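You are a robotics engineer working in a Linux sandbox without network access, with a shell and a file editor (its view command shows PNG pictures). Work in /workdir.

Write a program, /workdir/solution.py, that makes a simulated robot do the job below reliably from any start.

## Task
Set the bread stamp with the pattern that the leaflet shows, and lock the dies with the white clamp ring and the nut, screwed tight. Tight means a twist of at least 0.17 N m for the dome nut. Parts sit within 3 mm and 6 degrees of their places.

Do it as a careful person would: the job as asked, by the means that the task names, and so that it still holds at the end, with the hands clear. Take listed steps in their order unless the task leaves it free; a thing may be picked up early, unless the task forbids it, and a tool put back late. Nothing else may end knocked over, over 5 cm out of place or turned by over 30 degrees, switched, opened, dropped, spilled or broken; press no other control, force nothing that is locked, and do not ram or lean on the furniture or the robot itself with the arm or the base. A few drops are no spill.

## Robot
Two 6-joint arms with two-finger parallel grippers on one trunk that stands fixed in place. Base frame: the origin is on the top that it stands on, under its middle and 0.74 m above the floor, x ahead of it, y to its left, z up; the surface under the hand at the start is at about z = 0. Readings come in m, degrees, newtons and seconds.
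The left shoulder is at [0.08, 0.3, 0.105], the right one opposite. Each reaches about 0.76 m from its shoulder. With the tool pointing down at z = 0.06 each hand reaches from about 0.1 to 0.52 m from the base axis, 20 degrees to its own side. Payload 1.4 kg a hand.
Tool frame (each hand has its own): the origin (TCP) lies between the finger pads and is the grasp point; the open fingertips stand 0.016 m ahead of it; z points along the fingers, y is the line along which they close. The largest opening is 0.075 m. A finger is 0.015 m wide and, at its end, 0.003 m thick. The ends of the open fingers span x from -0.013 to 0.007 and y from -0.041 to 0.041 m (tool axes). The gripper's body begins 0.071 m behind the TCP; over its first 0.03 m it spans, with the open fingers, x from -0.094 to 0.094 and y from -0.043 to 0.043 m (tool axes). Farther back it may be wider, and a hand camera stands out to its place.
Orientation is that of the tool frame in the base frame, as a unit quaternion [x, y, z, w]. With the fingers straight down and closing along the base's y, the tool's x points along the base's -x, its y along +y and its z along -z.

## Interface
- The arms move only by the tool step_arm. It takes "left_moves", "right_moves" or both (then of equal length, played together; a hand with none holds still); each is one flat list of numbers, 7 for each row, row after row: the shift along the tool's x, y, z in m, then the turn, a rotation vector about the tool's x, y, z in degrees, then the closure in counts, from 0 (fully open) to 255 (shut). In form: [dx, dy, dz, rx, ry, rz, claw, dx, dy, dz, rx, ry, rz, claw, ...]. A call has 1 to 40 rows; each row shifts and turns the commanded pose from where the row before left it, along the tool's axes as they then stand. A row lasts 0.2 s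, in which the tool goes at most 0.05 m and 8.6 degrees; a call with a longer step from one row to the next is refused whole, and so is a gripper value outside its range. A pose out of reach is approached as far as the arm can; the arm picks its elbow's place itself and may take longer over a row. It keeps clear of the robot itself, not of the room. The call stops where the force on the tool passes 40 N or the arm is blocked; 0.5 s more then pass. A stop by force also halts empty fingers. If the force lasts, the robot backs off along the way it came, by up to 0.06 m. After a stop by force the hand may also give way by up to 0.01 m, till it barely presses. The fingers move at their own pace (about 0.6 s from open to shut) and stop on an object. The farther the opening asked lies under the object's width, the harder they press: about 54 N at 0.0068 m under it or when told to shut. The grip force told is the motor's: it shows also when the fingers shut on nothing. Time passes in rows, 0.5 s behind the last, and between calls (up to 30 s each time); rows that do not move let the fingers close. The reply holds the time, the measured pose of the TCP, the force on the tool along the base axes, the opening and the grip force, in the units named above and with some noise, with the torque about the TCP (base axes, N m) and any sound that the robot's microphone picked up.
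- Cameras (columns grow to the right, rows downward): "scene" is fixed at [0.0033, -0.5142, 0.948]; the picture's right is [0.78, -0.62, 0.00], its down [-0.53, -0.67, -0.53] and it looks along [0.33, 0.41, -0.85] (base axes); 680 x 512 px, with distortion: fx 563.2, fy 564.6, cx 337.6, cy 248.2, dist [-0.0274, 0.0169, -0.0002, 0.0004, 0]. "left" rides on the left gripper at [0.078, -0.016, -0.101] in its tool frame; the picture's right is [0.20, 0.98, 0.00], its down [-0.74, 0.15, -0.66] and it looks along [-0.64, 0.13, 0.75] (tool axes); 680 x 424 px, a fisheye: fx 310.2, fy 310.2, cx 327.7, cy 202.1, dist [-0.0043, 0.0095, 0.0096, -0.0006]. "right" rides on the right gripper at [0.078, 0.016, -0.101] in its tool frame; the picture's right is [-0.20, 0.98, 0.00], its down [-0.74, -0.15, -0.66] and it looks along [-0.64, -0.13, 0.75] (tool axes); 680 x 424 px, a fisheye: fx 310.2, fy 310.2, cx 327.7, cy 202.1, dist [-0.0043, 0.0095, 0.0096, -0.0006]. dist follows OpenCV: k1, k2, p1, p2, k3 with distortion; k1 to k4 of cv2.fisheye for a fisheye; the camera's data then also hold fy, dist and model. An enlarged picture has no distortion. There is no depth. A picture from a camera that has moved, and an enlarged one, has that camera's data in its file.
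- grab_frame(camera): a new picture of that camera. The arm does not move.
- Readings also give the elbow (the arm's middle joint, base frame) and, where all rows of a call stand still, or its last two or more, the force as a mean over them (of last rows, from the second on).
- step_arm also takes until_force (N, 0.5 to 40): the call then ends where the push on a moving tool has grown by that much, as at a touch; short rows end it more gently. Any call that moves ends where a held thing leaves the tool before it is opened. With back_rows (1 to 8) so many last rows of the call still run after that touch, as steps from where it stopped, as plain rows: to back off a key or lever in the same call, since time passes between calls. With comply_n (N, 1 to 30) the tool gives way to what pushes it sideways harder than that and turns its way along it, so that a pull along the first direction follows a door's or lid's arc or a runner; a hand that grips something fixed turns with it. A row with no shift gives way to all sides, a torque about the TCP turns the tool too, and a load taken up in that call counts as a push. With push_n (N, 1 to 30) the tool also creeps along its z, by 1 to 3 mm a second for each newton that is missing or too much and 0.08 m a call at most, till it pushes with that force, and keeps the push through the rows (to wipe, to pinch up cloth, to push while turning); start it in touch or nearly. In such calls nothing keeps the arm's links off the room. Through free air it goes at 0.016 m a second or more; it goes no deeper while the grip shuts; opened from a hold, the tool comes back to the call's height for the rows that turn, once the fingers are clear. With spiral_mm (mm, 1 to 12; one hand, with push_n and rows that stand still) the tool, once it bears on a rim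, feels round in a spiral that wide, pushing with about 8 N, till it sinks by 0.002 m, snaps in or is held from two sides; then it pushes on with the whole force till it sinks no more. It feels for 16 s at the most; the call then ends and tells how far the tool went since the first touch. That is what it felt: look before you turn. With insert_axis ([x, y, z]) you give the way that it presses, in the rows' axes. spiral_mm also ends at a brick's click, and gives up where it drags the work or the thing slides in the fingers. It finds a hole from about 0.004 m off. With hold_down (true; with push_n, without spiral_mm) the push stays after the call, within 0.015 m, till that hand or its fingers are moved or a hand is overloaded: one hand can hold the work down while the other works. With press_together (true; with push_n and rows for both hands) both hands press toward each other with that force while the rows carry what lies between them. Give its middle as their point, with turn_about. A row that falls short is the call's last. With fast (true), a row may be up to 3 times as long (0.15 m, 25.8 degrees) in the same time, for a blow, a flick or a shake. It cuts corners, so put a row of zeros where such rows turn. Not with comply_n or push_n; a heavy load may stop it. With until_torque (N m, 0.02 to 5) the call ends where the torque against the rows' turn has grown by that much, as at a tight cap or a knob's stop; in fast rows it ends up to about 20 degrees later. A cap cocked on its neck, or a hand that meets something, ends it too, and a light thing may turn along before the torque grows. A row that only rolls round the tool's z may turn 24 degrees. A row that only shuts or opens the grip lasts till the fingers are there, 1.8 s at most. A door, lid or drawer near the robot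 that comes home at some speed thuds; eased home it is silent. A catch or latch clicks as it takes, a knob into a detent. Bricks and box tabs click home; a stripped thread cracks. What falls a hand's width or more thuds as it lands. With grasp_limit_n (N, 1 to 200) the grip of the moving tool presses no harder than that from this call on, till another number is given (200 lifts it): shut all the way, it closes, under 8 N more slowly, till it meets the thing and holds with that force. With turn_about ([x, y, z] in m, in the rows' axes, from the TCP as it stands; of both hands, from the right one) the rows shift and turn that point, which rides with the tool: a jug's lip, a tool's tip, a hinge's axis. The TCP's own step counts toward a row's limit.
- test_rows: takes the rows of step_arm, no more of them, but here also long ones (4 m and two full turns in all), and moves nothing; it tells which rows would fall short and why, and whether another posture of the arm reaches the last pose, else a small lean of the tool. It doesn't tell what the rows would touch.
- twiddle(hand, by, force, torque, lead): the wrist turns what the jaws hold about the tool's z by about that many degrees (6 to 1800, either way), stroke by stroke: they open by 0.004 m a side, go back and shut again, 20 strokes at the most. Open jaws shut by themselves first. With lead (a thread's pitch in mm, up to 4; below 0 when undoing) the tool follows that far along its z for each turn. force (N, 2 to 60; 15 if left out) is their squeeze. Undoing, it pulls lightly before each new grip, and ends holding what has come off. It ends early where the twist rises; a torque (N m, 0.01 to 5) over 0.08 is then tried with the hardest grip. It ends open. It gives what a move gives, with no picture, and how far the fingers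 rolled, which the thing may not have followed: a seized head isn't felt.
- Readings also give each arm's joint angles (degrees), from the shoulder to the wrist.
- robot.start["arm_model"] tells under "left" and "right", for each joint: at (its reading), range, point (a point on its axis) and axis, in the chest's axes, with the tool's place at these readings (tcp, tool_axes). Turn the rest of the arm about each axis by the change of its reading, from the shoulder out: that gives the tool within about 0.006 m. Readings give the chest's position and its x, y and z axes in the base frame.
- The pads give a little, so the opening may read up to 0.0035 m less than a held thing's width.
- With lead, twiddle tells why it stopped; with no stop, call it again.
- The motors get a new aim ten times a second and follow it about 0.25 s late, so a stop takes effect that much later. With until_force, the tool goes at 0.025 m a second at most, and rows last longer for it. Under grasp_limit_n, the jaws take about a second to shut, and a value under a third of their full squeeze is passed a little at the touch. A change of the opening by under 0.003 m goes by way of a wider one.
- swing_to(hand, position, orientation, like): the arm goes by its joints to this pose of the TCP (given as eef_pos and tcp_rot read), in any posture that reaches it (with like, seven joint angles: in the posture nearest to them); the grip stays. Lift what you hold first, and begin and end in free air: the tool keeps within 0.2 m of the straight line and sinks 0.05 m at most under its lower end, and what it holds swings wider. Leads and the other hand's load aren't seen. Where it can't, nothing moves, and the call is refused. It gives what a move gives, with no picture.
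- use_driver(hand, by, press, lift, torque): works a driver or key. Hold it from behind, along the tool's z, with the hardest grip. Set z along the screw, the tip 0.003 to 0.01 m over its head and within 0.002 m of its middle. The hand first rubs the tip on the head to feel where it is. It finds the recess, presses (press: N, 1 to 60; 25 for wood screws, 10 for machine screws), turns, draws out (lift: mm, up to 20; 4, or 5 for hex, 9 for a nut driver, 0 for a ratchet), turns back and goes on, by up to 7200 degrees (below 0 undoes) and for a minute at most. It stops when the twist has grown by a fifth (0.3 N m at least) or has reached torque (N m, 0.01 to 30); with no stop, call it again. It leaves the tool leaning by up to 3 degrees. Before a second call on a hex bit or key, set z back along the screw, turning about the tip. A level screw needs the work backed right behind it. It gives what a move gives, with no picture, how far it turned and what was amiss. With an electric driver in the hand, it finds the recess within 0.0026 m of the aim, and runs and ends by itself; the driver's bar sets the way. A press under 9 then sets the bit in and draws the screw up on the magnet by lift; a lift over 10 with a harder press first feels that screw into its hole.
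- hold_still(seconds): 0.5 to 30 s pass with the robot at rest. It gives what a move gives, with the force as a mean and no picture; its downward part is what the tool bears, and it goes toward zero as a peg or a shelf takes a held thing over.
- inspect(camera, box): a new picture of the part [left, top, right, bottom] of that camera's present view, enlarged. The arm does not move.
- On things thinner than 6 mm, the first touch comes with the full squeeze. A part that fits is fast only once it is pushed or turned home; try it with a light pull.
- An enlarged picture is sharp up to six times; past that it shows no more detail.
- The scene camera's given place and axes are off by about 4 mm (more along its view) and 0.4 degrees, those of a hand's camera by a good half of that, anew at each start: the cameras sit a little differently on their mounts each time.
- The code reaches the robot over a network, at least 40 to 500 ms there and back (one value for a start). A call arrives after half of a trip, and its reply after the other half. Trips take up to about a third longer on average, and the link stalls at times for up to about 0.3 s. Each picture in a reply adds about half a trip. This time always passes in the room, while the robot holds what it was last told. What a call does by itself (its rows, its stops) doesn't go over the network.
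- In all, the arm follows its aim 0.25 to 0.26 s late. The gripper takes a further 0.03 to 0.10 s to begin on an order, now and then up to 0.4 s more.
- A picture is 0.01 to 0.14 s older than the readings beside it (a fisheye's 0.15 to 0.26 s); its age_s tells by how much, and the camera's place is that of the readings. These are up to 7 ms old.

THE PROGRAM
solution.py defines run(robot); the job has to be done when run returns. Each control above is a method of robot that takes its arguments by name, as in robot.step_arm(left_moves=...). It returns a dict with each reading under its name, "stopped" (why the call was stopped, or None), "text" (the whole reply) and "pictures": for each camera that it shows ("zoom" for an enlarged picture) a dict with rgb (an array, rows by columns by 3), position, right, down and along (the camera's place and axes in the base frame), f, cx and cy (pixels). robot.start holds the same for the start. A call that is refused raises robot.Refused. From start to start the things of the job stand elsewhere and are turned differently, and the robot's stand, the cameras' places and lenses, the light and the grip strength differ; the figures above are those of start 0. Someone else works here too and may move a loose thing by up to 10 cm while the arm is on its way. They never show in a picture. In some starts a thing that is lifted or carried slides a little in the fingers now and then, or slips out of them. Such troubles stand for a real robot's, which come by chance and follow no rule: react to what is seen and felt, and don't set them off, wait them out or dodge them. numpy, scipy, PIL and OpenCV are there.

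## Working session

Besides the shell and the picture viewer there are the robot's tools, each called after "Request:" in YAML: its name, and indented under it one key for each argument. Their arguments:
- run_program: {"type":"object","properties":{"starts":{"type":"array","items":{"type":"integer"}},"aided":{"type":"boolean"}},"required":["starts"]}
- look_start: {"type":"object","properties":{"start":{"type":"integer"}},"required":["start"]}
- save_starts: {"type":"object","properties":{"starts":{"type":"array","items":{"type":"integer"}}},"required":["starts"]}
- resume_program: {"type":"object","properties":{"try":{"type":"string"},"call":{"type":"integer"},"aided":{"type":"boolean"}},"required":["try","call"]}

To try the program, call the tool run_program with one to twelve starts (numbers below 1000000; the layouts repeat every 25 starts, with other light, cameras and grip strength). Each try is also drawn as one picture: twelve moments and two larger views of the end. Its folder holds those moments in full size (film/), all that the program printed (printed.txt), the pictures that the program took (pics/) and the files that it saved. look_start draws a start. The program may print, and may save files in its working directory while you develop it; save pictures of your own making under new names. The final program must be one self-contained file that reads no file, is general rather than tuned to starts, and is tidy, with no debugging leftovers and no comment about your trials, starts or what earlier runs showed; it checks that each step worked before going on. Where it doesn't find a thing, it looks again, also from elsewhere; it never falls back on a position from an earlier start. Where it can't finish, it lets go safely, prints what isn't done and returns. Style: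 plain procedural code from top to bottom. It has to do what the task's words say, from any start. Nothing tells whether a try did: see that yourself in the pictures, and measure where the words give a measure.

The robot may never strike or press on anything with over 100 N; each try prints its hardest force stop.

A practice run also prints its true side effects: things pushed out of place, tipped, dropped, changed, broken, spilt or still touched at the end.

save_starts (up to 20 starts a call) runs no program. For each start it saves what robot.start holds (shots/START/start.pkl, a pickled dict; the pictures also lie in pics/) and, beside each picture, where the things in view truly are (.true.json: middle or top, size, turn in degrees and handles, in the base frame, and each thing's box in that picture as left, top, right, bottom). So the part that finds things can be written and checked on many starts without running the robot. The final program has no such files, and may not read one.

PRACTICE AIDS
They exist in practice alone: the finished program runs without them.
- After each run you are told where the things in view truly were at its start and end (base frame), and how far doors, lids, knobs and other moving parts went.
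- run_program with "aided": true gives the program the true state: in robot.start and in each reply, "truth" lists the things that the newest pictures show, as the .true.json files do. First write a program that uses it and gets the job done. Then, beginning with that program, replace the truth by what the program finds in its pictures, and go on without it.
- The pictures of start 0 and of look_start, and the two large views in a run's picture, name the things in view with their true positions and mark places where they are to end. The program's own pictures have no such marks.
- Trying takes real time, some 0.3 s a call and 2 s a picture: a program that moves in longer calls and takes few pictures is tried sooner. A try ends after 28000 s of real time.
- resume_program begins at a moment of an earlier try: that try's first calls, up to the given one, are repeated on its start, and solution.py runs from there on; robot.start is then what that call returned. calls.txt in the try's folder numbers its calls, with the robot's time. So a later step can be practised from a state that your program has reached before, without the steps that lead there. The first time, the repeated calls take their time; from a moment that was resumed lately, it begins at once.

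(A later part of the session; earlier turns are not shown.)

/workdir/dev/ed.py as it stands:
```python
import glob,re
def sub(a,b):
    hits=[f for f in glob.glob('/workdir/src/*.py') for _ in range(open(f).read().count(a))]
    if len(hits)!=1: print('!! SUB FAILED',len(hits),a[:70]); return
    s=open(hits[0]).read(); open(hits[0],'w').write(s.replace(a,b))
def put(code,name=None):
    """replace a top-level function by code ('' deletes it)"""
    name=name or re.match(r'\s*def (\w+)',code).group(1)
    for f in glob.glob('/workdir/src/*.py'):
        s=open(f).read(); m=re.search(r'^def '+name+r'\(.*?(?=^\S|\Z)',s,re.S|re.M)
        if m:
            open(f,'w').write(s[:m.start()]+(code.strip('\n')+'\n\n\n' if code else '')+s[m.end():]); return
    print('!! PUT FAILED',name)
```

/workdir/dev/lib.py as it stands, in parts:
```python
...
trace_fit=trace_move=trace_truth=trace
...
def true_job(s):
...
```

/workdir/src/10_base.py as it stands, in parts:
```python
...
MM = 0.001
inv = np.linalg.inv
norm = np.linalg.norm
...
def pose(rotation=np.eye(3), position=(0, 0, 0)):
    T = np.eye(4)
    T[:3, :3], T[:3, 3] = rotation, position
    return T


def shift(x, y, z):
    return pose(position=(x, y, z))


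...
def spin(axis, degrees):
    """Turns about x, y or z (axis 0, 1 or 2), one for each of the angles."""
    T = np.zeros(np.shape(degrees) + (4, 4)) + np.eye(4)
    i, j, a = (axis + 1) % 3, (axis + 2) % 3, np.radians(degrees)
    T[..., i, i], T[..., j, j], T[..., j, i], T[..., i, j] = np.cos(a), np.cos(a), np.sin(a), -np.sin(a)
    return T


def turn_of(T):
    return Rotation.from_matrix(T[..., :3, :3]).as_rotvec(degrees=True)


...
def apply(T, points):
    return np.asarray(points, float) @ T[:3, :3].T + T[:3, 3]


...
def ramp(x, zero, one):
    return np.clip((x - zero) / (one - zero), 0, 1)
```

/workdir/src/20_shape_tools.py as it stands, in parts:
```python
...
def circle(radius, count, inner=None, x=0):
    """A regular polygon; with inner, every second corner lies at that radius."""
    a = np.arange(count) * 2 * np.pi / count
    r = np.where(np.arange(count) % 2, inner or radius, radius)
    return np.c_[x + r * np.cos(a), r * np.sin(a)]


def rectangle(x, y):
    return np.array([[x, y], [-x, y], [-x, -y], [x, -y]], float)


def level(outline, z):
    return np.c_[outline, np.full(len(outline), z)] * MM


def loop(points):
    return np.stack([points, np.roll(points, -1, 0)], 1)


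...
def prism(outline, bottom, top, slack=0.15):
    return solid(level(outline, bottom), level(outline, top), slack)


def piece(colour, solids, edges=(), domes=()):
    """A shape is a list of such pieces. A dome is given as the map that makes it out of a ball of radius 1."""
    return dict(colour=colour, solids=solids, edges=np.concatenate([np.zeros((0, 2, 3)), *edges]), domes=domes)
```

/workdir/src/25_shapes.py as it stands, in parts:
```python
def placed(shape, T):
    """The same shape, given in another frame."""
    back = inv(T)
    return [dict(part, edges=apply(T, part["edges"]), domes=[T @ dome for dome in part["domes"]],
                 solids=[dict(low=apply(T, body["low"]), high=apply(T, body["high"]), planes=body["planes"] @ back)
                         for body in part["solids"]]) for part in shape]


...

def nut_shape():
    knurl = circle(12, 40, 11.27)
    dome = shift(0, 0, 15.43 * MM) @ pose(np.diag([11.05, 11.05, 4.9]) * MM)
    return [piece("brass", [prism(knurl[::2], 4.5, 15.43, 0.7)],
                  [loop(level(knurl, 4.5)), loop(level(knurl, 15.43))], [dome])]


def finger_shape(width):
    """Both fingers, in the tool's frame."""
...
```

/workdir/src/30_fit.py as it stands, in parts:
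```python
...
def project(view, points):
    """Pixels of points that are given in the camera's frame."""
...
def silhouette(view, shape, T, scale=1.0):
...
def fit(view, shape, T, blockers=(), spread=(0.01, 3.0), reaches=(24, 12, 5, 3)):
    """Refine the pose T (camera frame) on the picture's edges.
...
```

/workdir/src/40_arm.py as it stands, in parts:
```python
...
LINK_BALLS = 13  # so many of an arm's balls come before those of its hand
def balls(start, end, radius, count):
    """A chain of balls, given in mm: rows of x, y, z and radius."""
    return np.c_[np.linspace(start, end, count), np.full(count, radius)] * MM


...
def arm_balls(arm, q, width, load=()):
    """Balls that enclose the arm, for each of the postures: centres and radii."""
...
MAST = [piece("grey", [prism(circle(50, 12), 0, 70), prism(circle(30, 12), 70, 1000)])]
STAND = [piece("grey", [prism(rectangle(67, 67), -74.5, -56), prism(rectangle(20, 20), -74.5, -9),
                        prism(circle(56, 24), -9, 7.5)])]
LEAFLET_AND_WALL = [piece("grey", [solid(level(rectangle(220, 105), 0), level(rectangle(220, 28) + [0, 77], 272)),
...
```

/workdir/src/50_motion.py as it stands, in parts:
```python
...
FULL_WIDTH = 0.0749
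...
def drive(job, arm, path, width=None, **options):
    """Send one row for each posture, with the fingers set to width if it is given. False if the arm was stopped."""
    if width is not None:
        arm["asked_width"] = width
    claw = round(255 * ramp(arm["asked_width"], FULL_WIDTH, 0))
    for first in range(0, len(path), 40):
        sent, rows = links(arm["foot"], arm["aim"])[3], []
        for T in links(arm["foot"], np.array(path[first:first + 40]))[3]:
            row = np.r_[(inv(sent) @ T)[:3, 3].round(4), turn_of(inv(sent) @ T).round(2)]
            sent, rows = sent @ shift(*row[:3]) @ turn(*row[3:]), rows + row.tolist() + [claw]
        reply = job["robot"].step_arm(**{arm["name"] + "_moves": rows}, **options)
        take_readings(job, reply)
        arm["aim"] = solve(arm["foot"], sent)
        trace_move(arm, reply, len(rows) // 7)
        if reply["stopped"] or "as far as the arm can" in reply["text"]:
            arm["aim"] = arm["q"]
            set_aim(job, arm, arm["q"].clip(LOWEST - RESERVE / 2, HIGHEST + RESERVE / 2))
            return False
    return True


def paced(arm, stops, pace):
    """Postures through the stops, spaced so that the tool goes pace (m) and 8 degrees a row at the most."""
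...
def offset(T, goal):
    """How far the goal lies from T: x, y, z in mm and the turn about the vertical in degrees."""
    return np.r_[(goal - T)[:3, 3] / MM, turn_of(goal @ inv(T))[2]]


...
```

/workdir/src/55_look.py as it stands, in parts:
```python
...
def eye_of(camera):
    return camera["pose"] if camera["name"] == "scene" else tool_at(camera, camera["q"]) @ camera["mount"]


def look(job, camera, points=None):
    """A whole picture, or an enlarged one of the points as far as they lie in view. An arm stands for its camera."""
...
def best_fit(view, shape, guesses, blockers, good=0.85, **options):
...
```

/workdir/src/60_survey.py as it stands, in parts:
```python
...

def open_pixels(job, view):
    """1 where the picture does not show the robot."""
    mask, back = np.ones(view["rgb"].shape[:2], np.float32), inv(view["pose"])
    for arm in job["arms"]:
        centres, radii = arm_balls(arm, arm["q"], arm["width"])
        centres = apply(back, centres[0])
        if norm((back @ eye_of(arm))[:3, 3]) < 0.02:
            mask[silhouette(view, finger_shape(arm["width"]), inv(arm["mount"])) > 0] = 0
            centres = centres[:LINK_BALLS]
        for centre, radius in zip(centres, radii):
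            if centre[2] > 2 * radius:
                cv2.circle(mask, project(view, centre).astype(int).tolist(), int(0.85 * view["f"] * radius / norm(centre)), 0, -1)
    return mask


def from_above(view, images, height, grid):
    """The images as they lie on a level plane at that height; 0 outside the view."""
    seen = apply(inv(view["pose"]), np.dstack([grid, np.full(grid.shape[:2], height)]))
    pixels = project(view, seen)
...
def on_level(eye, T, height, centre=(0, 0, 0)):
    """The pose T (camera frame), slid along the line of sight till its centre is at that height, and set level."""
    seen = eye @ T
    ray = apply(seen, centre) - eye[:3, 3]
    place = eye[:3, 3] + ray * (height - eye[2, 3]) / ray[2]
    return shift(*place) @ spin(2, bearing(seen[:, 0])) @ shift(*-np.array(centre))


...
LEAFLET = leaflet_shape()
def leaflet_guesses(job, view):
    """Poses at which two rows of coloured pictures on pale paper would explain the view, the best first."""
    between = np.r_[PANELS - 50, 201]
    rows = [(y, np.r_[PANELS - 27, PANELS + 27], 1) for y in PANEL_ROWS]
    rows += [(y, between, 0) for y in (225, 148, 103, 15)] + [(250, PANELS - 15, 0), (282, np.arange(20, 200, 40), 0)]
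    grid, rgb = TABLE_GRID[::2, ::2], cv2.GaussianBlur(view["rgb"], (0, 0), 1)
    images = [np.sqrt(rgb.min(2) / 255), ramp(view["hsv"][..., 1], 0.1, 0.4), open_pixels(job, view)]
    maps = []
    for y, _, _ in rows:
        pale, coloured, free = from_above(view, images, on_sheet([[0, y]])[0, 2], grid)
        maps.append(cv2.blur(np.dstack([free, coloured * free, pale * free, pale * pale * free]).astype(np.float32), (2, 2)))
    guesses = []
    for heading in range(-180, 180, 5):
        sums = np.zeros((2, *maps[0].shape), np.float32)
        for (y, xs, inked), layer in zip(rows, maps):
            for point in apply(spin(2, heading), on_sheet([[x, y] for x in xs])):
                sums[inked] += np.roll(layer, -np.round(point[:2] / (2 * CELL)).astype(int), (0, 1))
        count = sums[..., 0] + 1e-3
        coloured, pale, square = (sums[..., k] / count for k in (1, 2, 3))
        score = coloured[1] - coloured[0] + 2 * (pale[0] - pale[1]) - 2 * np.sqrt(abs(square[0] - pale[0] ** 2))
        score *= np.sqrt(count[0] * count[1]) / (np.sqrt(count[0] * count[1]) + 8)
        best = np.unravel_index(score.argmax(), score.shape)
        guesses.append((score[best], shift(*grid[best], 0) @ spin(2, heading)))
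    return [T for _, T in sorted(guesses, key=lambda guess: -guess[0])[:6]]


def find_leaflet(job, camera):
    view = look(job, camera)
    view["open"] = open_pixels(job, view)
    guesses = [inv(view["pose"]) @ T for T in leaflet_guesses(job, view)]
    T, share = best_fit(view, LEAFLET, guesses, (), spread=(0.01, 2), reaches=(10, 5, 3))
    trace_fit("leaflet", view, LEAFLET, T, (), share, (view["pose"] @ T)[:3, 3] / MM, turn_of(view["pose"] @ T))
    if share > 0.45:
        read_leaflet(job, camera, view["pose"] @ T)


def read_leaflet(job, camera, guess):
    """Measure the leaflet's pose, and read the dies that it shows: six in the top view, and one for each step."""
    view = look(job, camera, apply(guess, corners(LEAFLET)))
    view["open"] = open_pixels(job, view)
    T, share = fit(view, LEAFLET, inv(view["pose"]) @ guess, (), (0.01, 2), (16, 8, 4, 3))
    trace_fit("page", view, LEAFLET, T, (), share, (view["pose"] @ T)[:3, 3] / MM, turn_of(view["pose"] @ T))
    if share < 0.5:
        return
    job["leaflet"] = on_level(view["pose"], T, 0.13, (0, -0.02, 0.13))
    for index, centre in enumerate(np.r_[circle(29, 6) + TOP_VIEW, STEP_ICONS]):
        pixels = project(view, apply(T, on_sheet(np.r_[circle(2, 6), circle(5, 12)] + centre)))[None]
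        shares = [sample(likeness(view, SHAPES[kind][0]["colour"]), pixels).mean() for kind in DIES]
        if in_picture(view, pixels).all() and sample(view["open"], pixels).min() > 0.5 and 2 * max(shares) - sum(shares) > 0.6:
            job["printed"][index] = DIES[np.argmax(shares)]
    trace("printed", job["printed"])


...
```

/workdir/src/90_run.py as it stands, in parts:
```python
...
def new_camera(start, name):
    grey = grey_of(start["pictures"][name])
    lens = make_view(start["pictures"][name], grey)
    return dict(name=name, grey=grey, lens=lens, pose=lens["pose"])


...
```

View /workdir/dev/a.jpg

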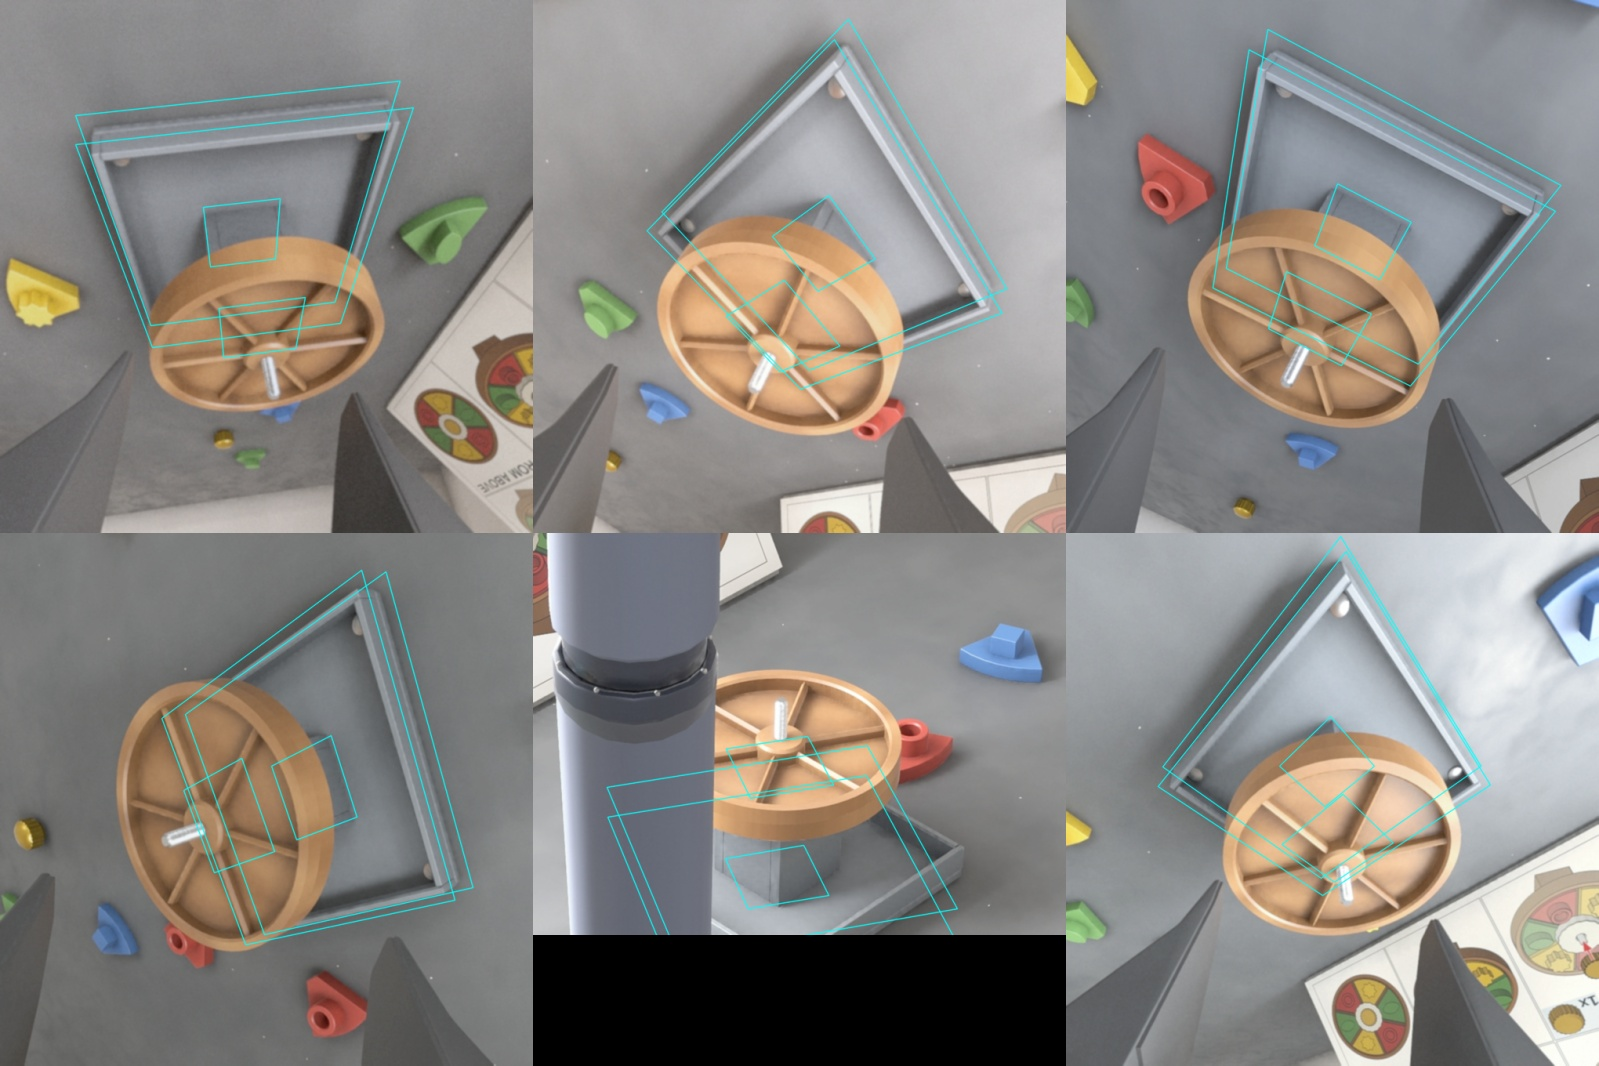

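```bash
cd /workdir; for s in 107 116; do echo == $s; sed -n '/STROKE/,$p' runs/016_start$s/out.txt | grep -v 'settle' | sed -E 's/ +/ /g' | cut -c1-150 | grep -E 'STROKE|stroke|twist|MOVE|END|set nut'; done; grep -h ' down ' runs/016_start{104,105,107,116}/out.txt | awk '{print}' | wc -l; for s in 102 104 105 107 116; do echo $s $(grep -E 'PLAN| down ' runs/016_start$s/out.txt | sed -E 's/.*PLAN ([a-z]+) .*(left|right).*/|\1/; s/.* down \[ *[-0-9.]+ +[-0-9.]+ +([-0-9.]+).*/\1/' | head -40 | tr '\n' ' '); done
```

```text
== 107
[372 445s] STROKE left 25 0.0
[377 452s] fit#132 set nut 0.83 [-0. -0.1 -0. 0.3] 0.14
[380 455s] fit#134 set nut 0.79 [-0. 0.1 -0.1 -2. ] 0.07
[383 464s] stroke 180.0 24.61 False 21.8 [ 2. -2.8 2.5] [ -2. -17. 10.]
[388 471s] fit#136 set nut 0.78 [ 0. 0. -0.6 -3.6] 0.25
[391 481s] stroke 360.0 23.98 False 21.8 [ 1.9 -2.2 2.5] [-1. -9. 6.]
[396 488s] fit#138 set nut 0.79 [-0.1 -0. -0.3 -3.9] 0.17
[399 498s] stroke 540.0 23.69 False 21.8 [ 1.7 -2.5 3.4] [ 5. -3. 5.]
[404 506s] fit#140 set nut 0.79 [-0. -0.1 -0.4 -5.1] 0.2
[407 516s] stroke 720.0 23.28 False 21.8 [ 1.7 -2.1 4.4] [0. 8. 2.]
[412 523s] fit#142 set nut 0.77 [ 0. -0.1 -0.6 -4.7] 0.25
[415 533s] stroke 900.0 22.7 False 21.8 [ 1.5 -2.5 3.4] [0. 3. 4.]
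[420 540s] fit#144 set nut 0.79 [ 0.1 -0. -0.7 -4.9] 0.28
[423 550s] stroke 1080.0 22.05 False 21.8 [ 1.8 -2.4 4.6] [4. 0. 5.]
[428 558s] fit#146 set nut 0.79 [-0.1 -0. -0.4 -5.5] 0.25
[431 568s] stroke 1260.0 21.69 False 21.8 [-2.2 1.6 0.4] [ 0. -10. 6.]
[436 575s] fit#148 set nut 0.79 [-0. -0.1 -0.5 -4.3] 0.27
[439 584s] stroke 1440.0 21.24 False 21.8 [ 1.9 -3.3 2.7] [ 6. -5. 6.]
[444 592s] fit#150 set nut 0.77 [-0. -0.1 -0.4 -4.4] 0.24
[447 602s] stroke 1620.0 20.88 False 21.8 [ 1.4 -2.4 3.1] [ -2. -12. 7.]
[452 609s] fit#152 set nut 0.78 [-0.1 -0. -0.6 -5.2] 0.28
[455 619s] stroke 1800.0 20.24 False 21.8 [ 0.8 -2.5 4. ] [ -2. -10. 4.]
[460 626s] fit#154 set nut 0.77 [-0.1 -0.1 -0.4 -3.5] 0.21
[463 636s] stroke 1980.0 19.86 False 21.8 [ 2.1 -2.9 2.2] [ -1. -12. 1.]
[468 644s] fit#156 set nut 0.79 [-0.2 -0.1 -0.6 -6.1] 0.25
[471 656s] stroke 2160.0 19.26 False 21.8 [ 3.5 -2.5 2.9] [ -4. -12. 11.]
[476 663s] fit#158 set nut 0.78 [-0.2 -0.1 -0.5 -2.6] 0.23
[479 670s] MOVE left 24 stopped in row 5 (left hand): the torque grew by the amount asked; the commanded pose is now the measured one dq [ 11.9 7.2 -1
[480 670s] stroke 2220.0 18.76 True 21.8 [-1.5 1.5 0.5] [-8. -4. 2.]
[485 674s] fit#160 set nut 0.81 [-0. -0.1 -0.3 3.3] 0.32
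[488 678s] twist 20.0 22.8 -1.71
[489 680s] twist 27.0 22.8 -2.23
[490 681s] twist 33.0 22.8 -2.11
[491 683s] twist 28.0 22.8 -2.1
[492 684s] twist 33.0 22.8 -2.33
[493 685s] twist 37.0 22.8 -2.76
[494 687s] twist 42.0 22.8 -2.57
[496 690s] twist 40.0 22.8 -2.87
[498 693s] twist 43.0 22.8 -2.94
[500 696s] stroke 2280.0 18.5 True 22.8 [-1. 0.4 1. ] [7. 2. 5.]
[504 702s] END None
== 116
[394 536s] STROKE right 16 25.0
[399 543s] fit#148 set nut 0.84 [ 0. 0. 0.3 -0.2] 0.18
[402 547s] fit#150 set nut 0.82 [ 0.1 -0.2 0.9 3.4] 0.29
[405 556s] stroke 112.5 25.9 False 21.9 [-5.2 -4.8 -1.5] [1. 2. 6.]
[410 562s] fit#152 set nut 0.81 [ 0.4 -0.1 -1.1 0.4] 0.39
[413 570s] stroke 225.0 24.84 False 23.1 [-0.7 -0.3 1.8] [2. 1. 4.]
[418 576s] fit#154 set nut 0.82 [ 0.3 -0.1 -0.4 -1.8] 0.32
[421 585s] stroke 337.5 24.4 False 21.9 [-5.2 -5.2 -1.5] [-2. -1. 2.]
[426 591s] fit#156 set nut 0.84 [ 0.2 0. -0.3 -7.6] 0.32
[429 600s] stroke 450.0 24.12 False 23.3 [-4.2 -5.6 -0.6] [2. 0. 4.]
[434 606s] fit#158 set nut 0.78 [ 0.3 -0.1 -0.3 7.3] 0.4
[437 614s] stroke 562.5 23.85 False 21.9 [-3. -5. 0.2] [-3. 3. 3.]
[442 620s] fit#160 set nut 0.78 [ 0.3 0. -0.3 1.5] 0.4
[445 629s] stroke 675.0 23.58 False 23.1 [-5.3 -5.6 0.1] [-3. -3. 6.]
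[450 634s] fit#162 set nut 0.81 [-0. 0.4 -0.3 -1.7] 0.41
[453 643s] stroke 787.5 23.26 False 21.9 [-3.5 -3.1 0.1] [-4. 0. 7.]
[458 649s] fit#164 set nut 0.8 [ 0.2 -0.1 -0.5 -6.5] 0.31
[461 657s] stroke 900.0 22.8 False 23.1 [-5.4 -6.1 -2. ] [ 3. -2. 6.]
[466 663s] fit#166 set nut 0.76 [ 0.2 0.1 -0.2 7.6] 0.47
[469 672s] stroke 1012.5 22.57 False 21.9 [-5.4 -5.1 0.2] [-1. -1. 5.]
[474 678s] fit#168 set nut 0.75 [ 0.1 -0.1 -0.2 1.7] 0.4
[477 686s] stroke 1125.0 22.35 False 23.3 [-6.6 -5.2 0.5] [0. 0. 7.]
[482 692s] fit#170 set nut 0.73 [ 0.3 0. -0.4 -0.9] 0.35
[485 701s] stroke 1237.5 21.94 False 22.1 [-5.3 -4.5 -1.2] [3. 1. 7.]
[490 706s] fit#172 set nut 0.79 [ 0.2 0. -0.4 -5. ] 0.39
[493 715s] stroke 1350.0 21.59 False 23.1 [-3.9 -4.9 -0.4] [1. 3. 8.]
[498 721s] fit#174 set nut 0.69 [-0.1 -0.1 -0.8 -7.7] 0.6
[501 730s] stroke 1462.5 20.78 False 22.3 [-5.6 -6.2 0.2] [-3. 4. 5.]
[506 736s] fit#176 set nut 0.75 [ 0.2 -0.1 0.2 5.4] 0.31
[509 744s] stroke 1575.0 20.95 False 23.1 [-5.2 -4.6 0.8] [1. 1. 6.]
[514 750s] fit#178 set nut 0.74 [ 0.3 -1.3 -0.6 1.6] 0.32
[517 759s] stroke 1687.5 20.35 False 21.9 [-4.9 -4.9 -0.3] [-5. 1. 3.]
[522 764s] fit#180 set nut 0.77 [ 0.1 -0. -0.1 -6.9] 0.34
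[525 773s] stroke 1800.0 20.28 False 23.1 [-5. -5.1 -0.1] [1. 0. 1.]
[530 779s] fit#182 set nut 0.76 [ 0.2 -0. -0.2 7.2] 0.44
[533 788s] stroke 1912.5 20.12 False 21.8 [-3.9 -4.1 -1.5] [-1. -7. 1.]
[538 794s] fit#184 set nut 0.77 [ 0.3 -0.1 -0.3 1.9] 0.43
[541 802s] stroke 2025.0 19.82 False 23.1 [-0.4 -0.8 0.2] [-1. 1. 4.]
[546 808s] fit#186 set nut 0.79 [ 0.1 -0. -0.4 -1.2] 0.41
[549 818s] stroke 2137.5 19.41 False 21.9 [-4.6 -4.4 -1.2] [-6. 3. 12.]
[554 823s] fit#188 set nut 0.83 [ 0.2 -0.2 -0.3 -6.5] 0.37
[557 831s] MOVE right 15 stopped in row 9 (right hand): the torque grew by the amount asked; the commanded pose is now the measured one dq [ -3.4 -11.
[558 832s] stroke 2197.5 19.15 True 21.8 [-0.9 -0.7 0.2] [ 0. -1. 1.]
[563 837s] fit#190 set nut 0.83 [ 0.2 -0.1 -0.1 -6.7] 0.41
[566 842s] twist 13.0 22.4 -0.64
[567 844s] twist 14.0 22.4 -0.87
[568 846s] twist 17.0 22.3 -1.43
[569 847s] twist 15.0 22.1 -1.26
[570 849s] twist 4.0 21.8 -0.75
[571 850s] twist 18.0 21.4 -1.33
[572 852s] twist 22.0 21.4 -1.54
[573 853s] twist 21.0 21.4 -1.53
[574 855s] twist 24.0 21.4 -1.49
[575 856s] twist 28.0 21.4 -1.82
[576 858s] twist 25.0 21.4 -2.13
[577 860s] twist 32.0 21.4 -2.12
[578 861s] twist 37.0 21.4 -2.11
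[579 863s] twist 37.0 21.4 -2.27
[580 864s] twist 38.0 21.4 -2.73
[582 868s] twist 43.0 21.4 -2.49
[584 871s] twist 44.0 21.4 -2.68
[586 875s] twist 44.0 21.4 -2.84
[588 878s] MOVE right 4 None dq [-0.1 -0.2 0.4 -0.1 -1.1 -3.1] q [36.6 34.3 63.2 61.5 6.3 12.5] F [1.7 0.1 1. ] []
[588 878s] twist 49.0 21.4 -3.06
[590 882s] MOVE right 4 None dq [-0.1 -0.5 0.9 -0.6 -1.1 -3.6] q [36.9 34.4 63. 61.8 7.9 15.7] F [-3.5 -3.4 0.2] []
[590 882s] twist 56.0 21.4 -3.56
[592 885s] stroke 2272.5 19.05 True 21.4 [1.3 1.2 0.1] [-10. 5. 5.]
[596 892s] END None
34
102 |leaf |leaf 5.6 -0.9 |leaf |leaf -0.2 |sun -1. |sun 0.2 |ring 6.9 1. |ring |ring -1.2 |clamp |clamp -1.1 |nut |nut 5.1 5.2 5.4 5.2 5.2 5.5 |nut |nut 5. 5. 5.1 5.2 5.1 5.6 |nut 5.1 5.1 5.1
104 |leaf -0.9 |leaf -0.5 |sun -0.3 |sun -0.8 |ring |ring |ring |ring |ring |ring |ring |ring |ring |ring |ring |ring |ring |ring |ring |ring
105 |leaf 0.9 |leaf |leaf 6. -0.8 |sun |sun |sun |sun 7.2 -0.6 |sun -0.9 |ring 1.4 |ring |ring -0.5 |clamp 0.9 |clamp -0.3 |nut |nut 0.2
107 |leaf -0.7 |leaf |leaf |leaf |leaf -1.1 |sun -1. |sun 7.3 1.3 |ring -1. |ring -0.8 |clamp -2.4 |nut |nut |nut 0.2
116 |leaf -0.7 |leaf -0.5 |sun 4. 0.7 |sun |sun -0.1 |ring -1.9 |ring |ring |ring -2.1 |clamp -0.1 |clamp -2.1 |nut |nut 0.2
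```

```bash
cd /workdir; for s in 102 104 105 107 116; do grep -hE 'set (leaf|sun|ring|clamp)' runs/016_start$s/out.txt | sed -E "s/^\[[^]]*\] +fit#/$s:/; s/ +/ /g; s/ set / /; s/ die / /" | tr '\n' ';'; echo; done; for s in 102 104 105 107 116; do echo $s; grep -hE 'fit#' runs/016_start$s/out.txt | sed -E 's/.*fit#[0-9]+ ([a-z ]+) ([0-9.]+).*/\1:\2/' | awk -F: '$1!~/scan|find|page|leaflet/{n[$1]++; s[$1]+=$2; if(!($1 in m)||$2<m[$1])m[$1]=$2} END{for(k in n) printf "%s %.2f/%.2f; ",k,s[k]/n[k],m[k]; print ""}'; done
```

```text
102:46 leaf 0.82 [-2. 1.1 -3.1 -0.1] 0.35;102:48 leaf 0.9 [ 0. 0.8 -0.7 -0.1] 0.69;102:60 leaf 0.78 [-1.2 0.3 -2.1 0.1] 0.74;102:70 sun 0.72 [ 0.1 -0.7 -1. 0.2] 0.55;102:80 sun 0.64 [-0.9 0.2 -1. -1.5] 0.71;102:95 ring 0.73 [-0.2 1.4 -1.6 0.4] 0.92;102:110 ring 0.81 [-0.3 0.5 -1.6 0. ] 0.49;102:123 clamp ring 0.95 [ 0.8 -0.2 1.4 6.9] 0.13;
104:44 leaf 0.83 [ 0.4 -0.3 -2.7 0.1] 0.24;104:54 leaf 0.84 [ 1. 0.9 -0.9 0.2] 0.07;104:64 sun 0.57 [-0.3 0.4 -0.9 0.3] 0.74;104:74 sun 0.59 [-0.8 0.2 -0.8 0.2] 0.81;
105:36 leaf 0.68 [-1. 0.3 -3.4 0.4] 0.42;105:57 leaf 0.8 [ 1. 0.6 -0.8 -1. ] 0.09;105:80 sun 0.69 [-0. 2.6 -1.9 -0.1] 0.61;105:82 sun 0.81 [ 0.2 1.5 -3.3 -0.3] 0.09;105:92 sun 0.73 [-0.5 0.9 -1.1 0.3] 0.06;105:104 ring 0.68 [ 0.5 -0.5 -1.7 -0. ] 1.43;105:119 ring 0.81 [ 1.1 2.3 -1.8 0.5] 0.4;105:121 ring 0.81 [ 1.2 0.6 -1.5 0.5] 0.13;105:131 clamp ring 0.95 [0.1 0.5 2.2 8.9] 0.12;105:133 clamp ring 0.94 [-0.1 0.8 2.9 8.2] 0.35;105:143 clamp ring 0.89 [-0.6 -0.2 1.5 7.5] 0.13;
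107:35 leaf 0.89 [ 1.7 -0.2 -1.8 -0.9] 0.57;107:55 leaf 0.88 [ 0.5 0.7 -1.9 -0.6] 0.12;107:65 sun 0.74 [ 0.3 -0.8 -1.7 0.1] 0.09;107:80 sun 0.78 [-0.9 0.5 -1.5 0. ] 0.46;107:92 ring 0.79 [ 0.6 0.1 -1.6 -0. ] 0.58;107:102 ring 0.86 [ 1.2 -0.8 -2.4 0.1] 1.16;107:112 clamp ring 0.94 [-0.5 0.3 1.4 -0.3] 0.05;
116:40 leaf 0.69 [-2.3 0.3 -1.8 0.4] 0.86;116:42 leaf 0.71 [-0.2 0.3 -3. -0.6] 1.36;116:52 leaf 0.8 [ 0.7 2.6 -1.9 0.5] 0.17;116:54 leaf 0.85 [ 1.2 0. -1.6 0.5] 0.18;116:69 sun 0.67 [-1.9 1.7 -1.9 1.2] 0.63;116:71 sun 0.73 [ 0.5 1.8 -3. 0.4] 0.43;116:86 sun 0.72 [ 1.2 0.8 -0.7 -0.6] 0.31;116:96 ring 0.9 [ 0.9 -0.3 -1.3 0.4] 0.76;116:114 ring 0.77 [-1.1 -0.8 -1.6 0.4] 0.4;116:122 clamp ring 0.96 [0.9 0. 1.8 0.7] 0.33;116:124 clamp ring 0.96 [ 0.2 -0.4 1.8 0.8] 0.14;116:134 clamp ring 0.93 [ 0.6 -0.6 1.3 7.5] 0.19;
102
clamp ring 0.89/0.85; ring die 0.85/0.79; held sun die 0.80/0.75; set leaf die 0.83/0.78; held nut 0.70/0.65; nut 0.77/0.67; held ring die 0.73/0.59; set sun die 0.68/0.64; leaf die 0.78/0.00; held clamp ring 0.90/0.87; held leaf die 0.81/0.62; set clamp ring 0.95/0.95; sun die 0.82/0.78; head 0.88/0.72; set ring die 0.77/0.73; fingers 0.88/0.88; 
104
ring die 0.13/0.03; held sun die 0.76/0.68; set leaf die 0.83/0.83; set sun die 0.58/0.57; leaf die 0.86/0.81; held leaf die 0.82/0.77; sun die 0.74/0.68; head 0.85/0.71; fingers 0.90/0.89; 
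105
clamp ring 0.91/0.88; ring die 0.86/0.72; held sun die 0.68/0.25; set leaf die 0.74/0.68; held nut 0.81/0.78; nut 0.82/0.73; held ring die 0.73/0.59; set sun die 0.74/0.69; leaf die 0.70/0.11; held clamp ring 0.87/0.84; held leaf die 0.80/0.73; set clamp ring 0.93/0.89; sun die 0.79/0.61; set nut 0.78/0.76; head 0.82/0.68; set ring die 0.77/0.68; fingers 0.86/0.84; 
107
clamp ring 0.92/0.91; ring die 0.87/0.83; held sun die 0.83/0.80; set leaf die 0.89/0.88; held nut 0.77/0.38; nut 0.84/0.80; held ring die 0.80/0.71; set sun die 0.76/0.74; leaf die 0.80/0.61; held clamp ring 0.93/0.92; held leaf die 0.86/0.69; set clamp ring 0.94/0.94; sun die 0.84/0.79; set nut 0.79/0.77; head 0.79/0.69; set ring die 0.82/0.79; fingers 0.86/0.85; 
116
clamp ring 0.95/0.93; ring die 0.85/0.79; held sun die 0.74/0.70; set leaf die 0.76/0.69; held nut 0.85/0.84; nut 0.85/0.84; held ring die 0.84/0.80; set sun die 0.71/0.67; leaf die 0.85/0.73; held clamp ring 0.89/0.80; held leaf die 0.77/0.68; set clamp ring 0.95/0.93; sun die 0.78/0.69; set nut 0.79/0.69; head 0.85/0.73; set ring die 0.83/0.77; fingers 0.87/0.87; 
```

```bash
cd /workdir; cp -r src /tmp/src_016; cd dev; python - <<'E'
from ed import *
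put('''
def nut_shape():
    knurl, collar = circle(12, 40, 11.27), circle(7.9, 24)
    outlines = [(knurl, 4.5), (knurl, 15.43), (collar, 0.5), (circle(3.15, 24), 0.9)]
    dome = shift(0, 0, 15.43 * MM) @ pose(np.diag([11.05, 11.05, 4.9]) * MM)
    return [piece("brass", [prism(knurl[::2], 4.5, 15.43, 0.7), prism(collar, 0.9, 4.5, 0.5)],
                  [loop(level(*outline)) for outline in outlines], [dome])]
''')
sub('''STAND = [piece("grey", [prism(rectangle(67, 67), -74.5, -56), prism(rectangle(20, 20), -74.5, -9),
                        prism(circle(56, 24), -9, 7.5)])]''',
'''TRAY_WALL = [piece("grey", [prism(rectangle(4, 66) + [62, 0], -74.5, -56)])]
STAND = sum((placed(TRAY_WALL, spin(2, side)) for side in (0, 90, 180, 270)),
            [piece("grey", [prism(rectangle(22, 22), -74.5, -9), prism(circle(56, 24), -9, 7.5)])])''')
# --- motion
sub('''    claw = round(255 * ramp(arm["asked_width"], FULL_WIDTH, 0))
''','''    claw = round(255 * ramp(arm["asked_width"], FULL_WIDTH, 0))
    path = [q for pair in zip([arm["aim"], *path], path) for q in paced(arm, pair, 0.045)]
''')
# --- survey
put('''
def open_pixels(job, view):
    """1 where the picture does not show the robot."""
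    mask, back = np.ones(view["rgb"].shape[:2], np.float32), inv(view["pose"])
    in_front = [balls((0, 0, 0), (0, 0, 900), 32, 45)]
    for arm in job["arms"]:
        centres, radii = arm_balls(arm, arm["q"], arm["width"])
        in_front.append(np.c_[centres[0], radii])
        if norm((back @ eye_of(arm))[:3, 3]) < 0.02:
            mask[silhouette(view, finger_shape(arm["width"]), inv(arm["mount"])) > 0] = 0
            in_front[-1] = in_front[-1][:LINK_BALLS]
    for ball in np.concatenate(in_front):
        centre = apply(back, ball[:3])
        if centre[2] > 2 * ball[3]:
            radius = int(0.85 * view["f"] * ball[3] / norm(centre))
            cv2.circle(mask, project(view, centre).astype(int).tolist(), radius, 0, -1)
    return mask
''')
sub('''        best = np.unravel_index(score.argmax(), score.shape)
        guesses''','''        score[grid @ spin(2, heading)[:2, 1] < 0.25] = -np.inf  # the page faces the robot
        best = np.unravel_index(score.argmax(), score.shape)
        guesses''')
put('''
def fit_leaflet(view, guess, reaches):
    """The page's frames repeat, so it is also tried one picture to either side. Returns pose, share and that shift."""
    fits = [(*fit(view, LEAFLET, guess @ shift(x, 0, 0), (), (0.01, 2), reaches), x) for x in (0, -0.101, 0.101)]
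    return max(fits, key=lambda found: found[1] - 0.3 * abs(found[2]))


def find_leaflet(job, camera):
    view = look(job, camera)
    view["open"] = open_pixels(job, view)
    guesses = [inv(view["pose"]) @ T for T in leaflet_guesses(job, view)]
    T = best_fit(view, LEAFLET, guesses, (), spread=(0.01, 2), reaches=(10, 5, 3))[0]
    T, share, _ = fit_leaflet(view, T, (5, 3))
    trace_fit("leaflet", view, LEAFLET, T, (), share, (view["pose"] @ T)[:3, 3] / MM, turn_of(view["pose"] @ T))
    if share > 0.45:
        read_leaflet(job, camera, view["pose"] @ T)
''','find_leaflet')
sub('''    T, share = fit(view, LEAFLET, inv(view["pose"]) @ guess, (), (0.01, 2), (16, 8, 4, 3))
''','''    T, share, shifted = fit_leaflet(view, inv(view["pose"]) @ guess, (16, 8, 4, 3))
''')
sub('''    job["leaflet"] = on_level(view["pose"], T, 0.13, (0, -0.02, 0.13))
''','''    if shifted:
        job["printed"] = [None] * 9
    job["leaflet"] = on_level(view["pose"], T, 0.13, (0, -0.02, 0.13))
''')
E
cat > s2.py <<'E'
from lib import *
for s in range(int(sys.argv[1]),int(sys.argv[2])):
    J=true_job(s); st=J['start']; job=dict(J,leaflet=None)
    view=new_camera(st,'scene')['lens']; view['open']=open_pixels(job,view)
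    guesses = [inv(view["pose"]) @ T for T in leaflet_guesses(job, view)]
    T,s0 = best_fit(view, LEAFLET, guesses, (), spread=(0.01, 2), reaches=(10, 5, 3))
    alt=[fit(view, LEAFLET, T @ shift(x, 0, 0), (), (0.01, 2), (5,3))[1] for x in (0,-.101,.101)]
    T, share, x = fit_leaflet(view, T, (5, 3))
    print(s,np.array(alt)*100,x,offset(J['leaflet'],view['pose']@T).round(), round(apply(inv(J['leaflet']),[0,0,0])[1],2))
E
export OMP_NUM_THREADS=1; python s2.py 0 20 > /tmp/o1 & python s2.py 20 40 > /tmp/o2; wait; paste /tmp/o1 /tmp/o2 | sed -E 's/ +/ /g'
```

```text
0 [80.8 62.4 60.4] 0 [ 2. -1. 3. 1.] -0.73	20 [71.1 59. 61.4] 0 [ 11. -23. -3. -1.] -0.71
1 [71.1 57.5 62.2] 0 [-0. 2. -5. 2.] -0.55	21 [74. 56.3 61.6] 0 [-1. -4. -6. 0.] -0.55
2 [75.3 64. 67.2] 0 [ 4. -3. -5. -0.] -0.7	22 [78.6 61.6 75.9] 0 [-8. 10. 2. 1.] -0.71
3 [83.7 73.4 67.9] 0 [12. -0. 7. -1.] -0.65	23 [72.5 66.2 65.9] 0 [ 1. 2. -3. 0.] -0.61
4 [81.8 64.5 69.6] 0 [15. 11. 0. 0.] -0.63	24 [69.7 58.3 58.1] 0 [ 2. -14. -1. -1.] -0.68
5 [79.4 67.1 63.2] 0 [3. 5. 0. 0.] -0.57	25 [75.8 57.5 60.2] 0 [ 9. 3. -1. -0.] -0.73
6 [73.7 59. 65.6] 0 [-2. -4. -2. 0.] -0.68	26 [73.3 59.4 59.4] 0 [-9. 12. 4. 2.] -0.55
7 [64.3 54. 37.6] 0 [-2. 5. -4. -1.] -0.38	27 [71.7 62.2 62. ] 0 [ 19. -37. -4. 0.] -0.7
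8 [79.1 63.7 68.8] 0 [-5. 9. -4. 0.] -0.57	28 [81.4 66.8 67.7] 0 [-7. -1. 0. -1.] -0.65
9 [77.4 51.7 47.7] 0 [ 4. 5. 0. -1.] -0.58	29 [69.2 65.6 61.2] 0 [ 26. -56. -3. -1.] -0.63
10 [64.8 59.6 64.4] 0 [ 6. -1. -1. 6.] -0.47	30 [79.5 67.3 60.8] 0 [-6. -5. 2. 1.] -0.57
11 [78.4 72.5 70.1] 0 [-8. -0. 2. 4.] -0.62	31 [79.7 68.7 63.6] 0 [ 1. 10. 3. -0.] -0.68
12 [78.3 70.3 65.8] 0 [ 2. -8. 13. -1.] -0.64	32 [73. 53.6 56.4] 0 [-3. -4. -4. 0.] -0.38
13 [85. 67.7 62.8] 0 [ 9. -2. 1. 1.] -0.56	33 [81.6 72.1 58.4] 0 [ 6. 1. 0. -0.] -0.57
14 [70.8 65.5 60.3] 0 [ 10. -12. 3. -0.] -0.66	34 [81.6 71.1 67.4] 0 [-0. 2. -5. 0.] -0.58
15 [73.4 66.1 71.8] 0 [ 7. -26. -0. 1.] -0.71	35 [76.1 61.5 62.9] 0 [ 1. -9. 1. -0.] -0.47
16 [80.2 61.5 66. ] 0 [1. 5. 2. 1.] -0.71	36 [74.5 57.5 65.7] 0 [ 0. 3. 10. 1.] -0.62
17 [71.8 67.3 59.9] 0 [15. 13. -4. -2.] -0.52	37 [75.2 63.4 61.3] 0 [ 3. -7. -2. 0.] -0.64
18 [70.5 57.1 55.6] 0 [ 7. -6. -1. -1.] -0.67	38 [81.4 65.8 66.7] 0 [ 6. -9. -10. 0.] -0.56
19 [69.8 56.1 63.6] 0 [ 8. 1. -1. 2.] -0.72	39 [74.2 66.5 65.1] 0 [ 8. -4. 2. 0.] -0.66
```

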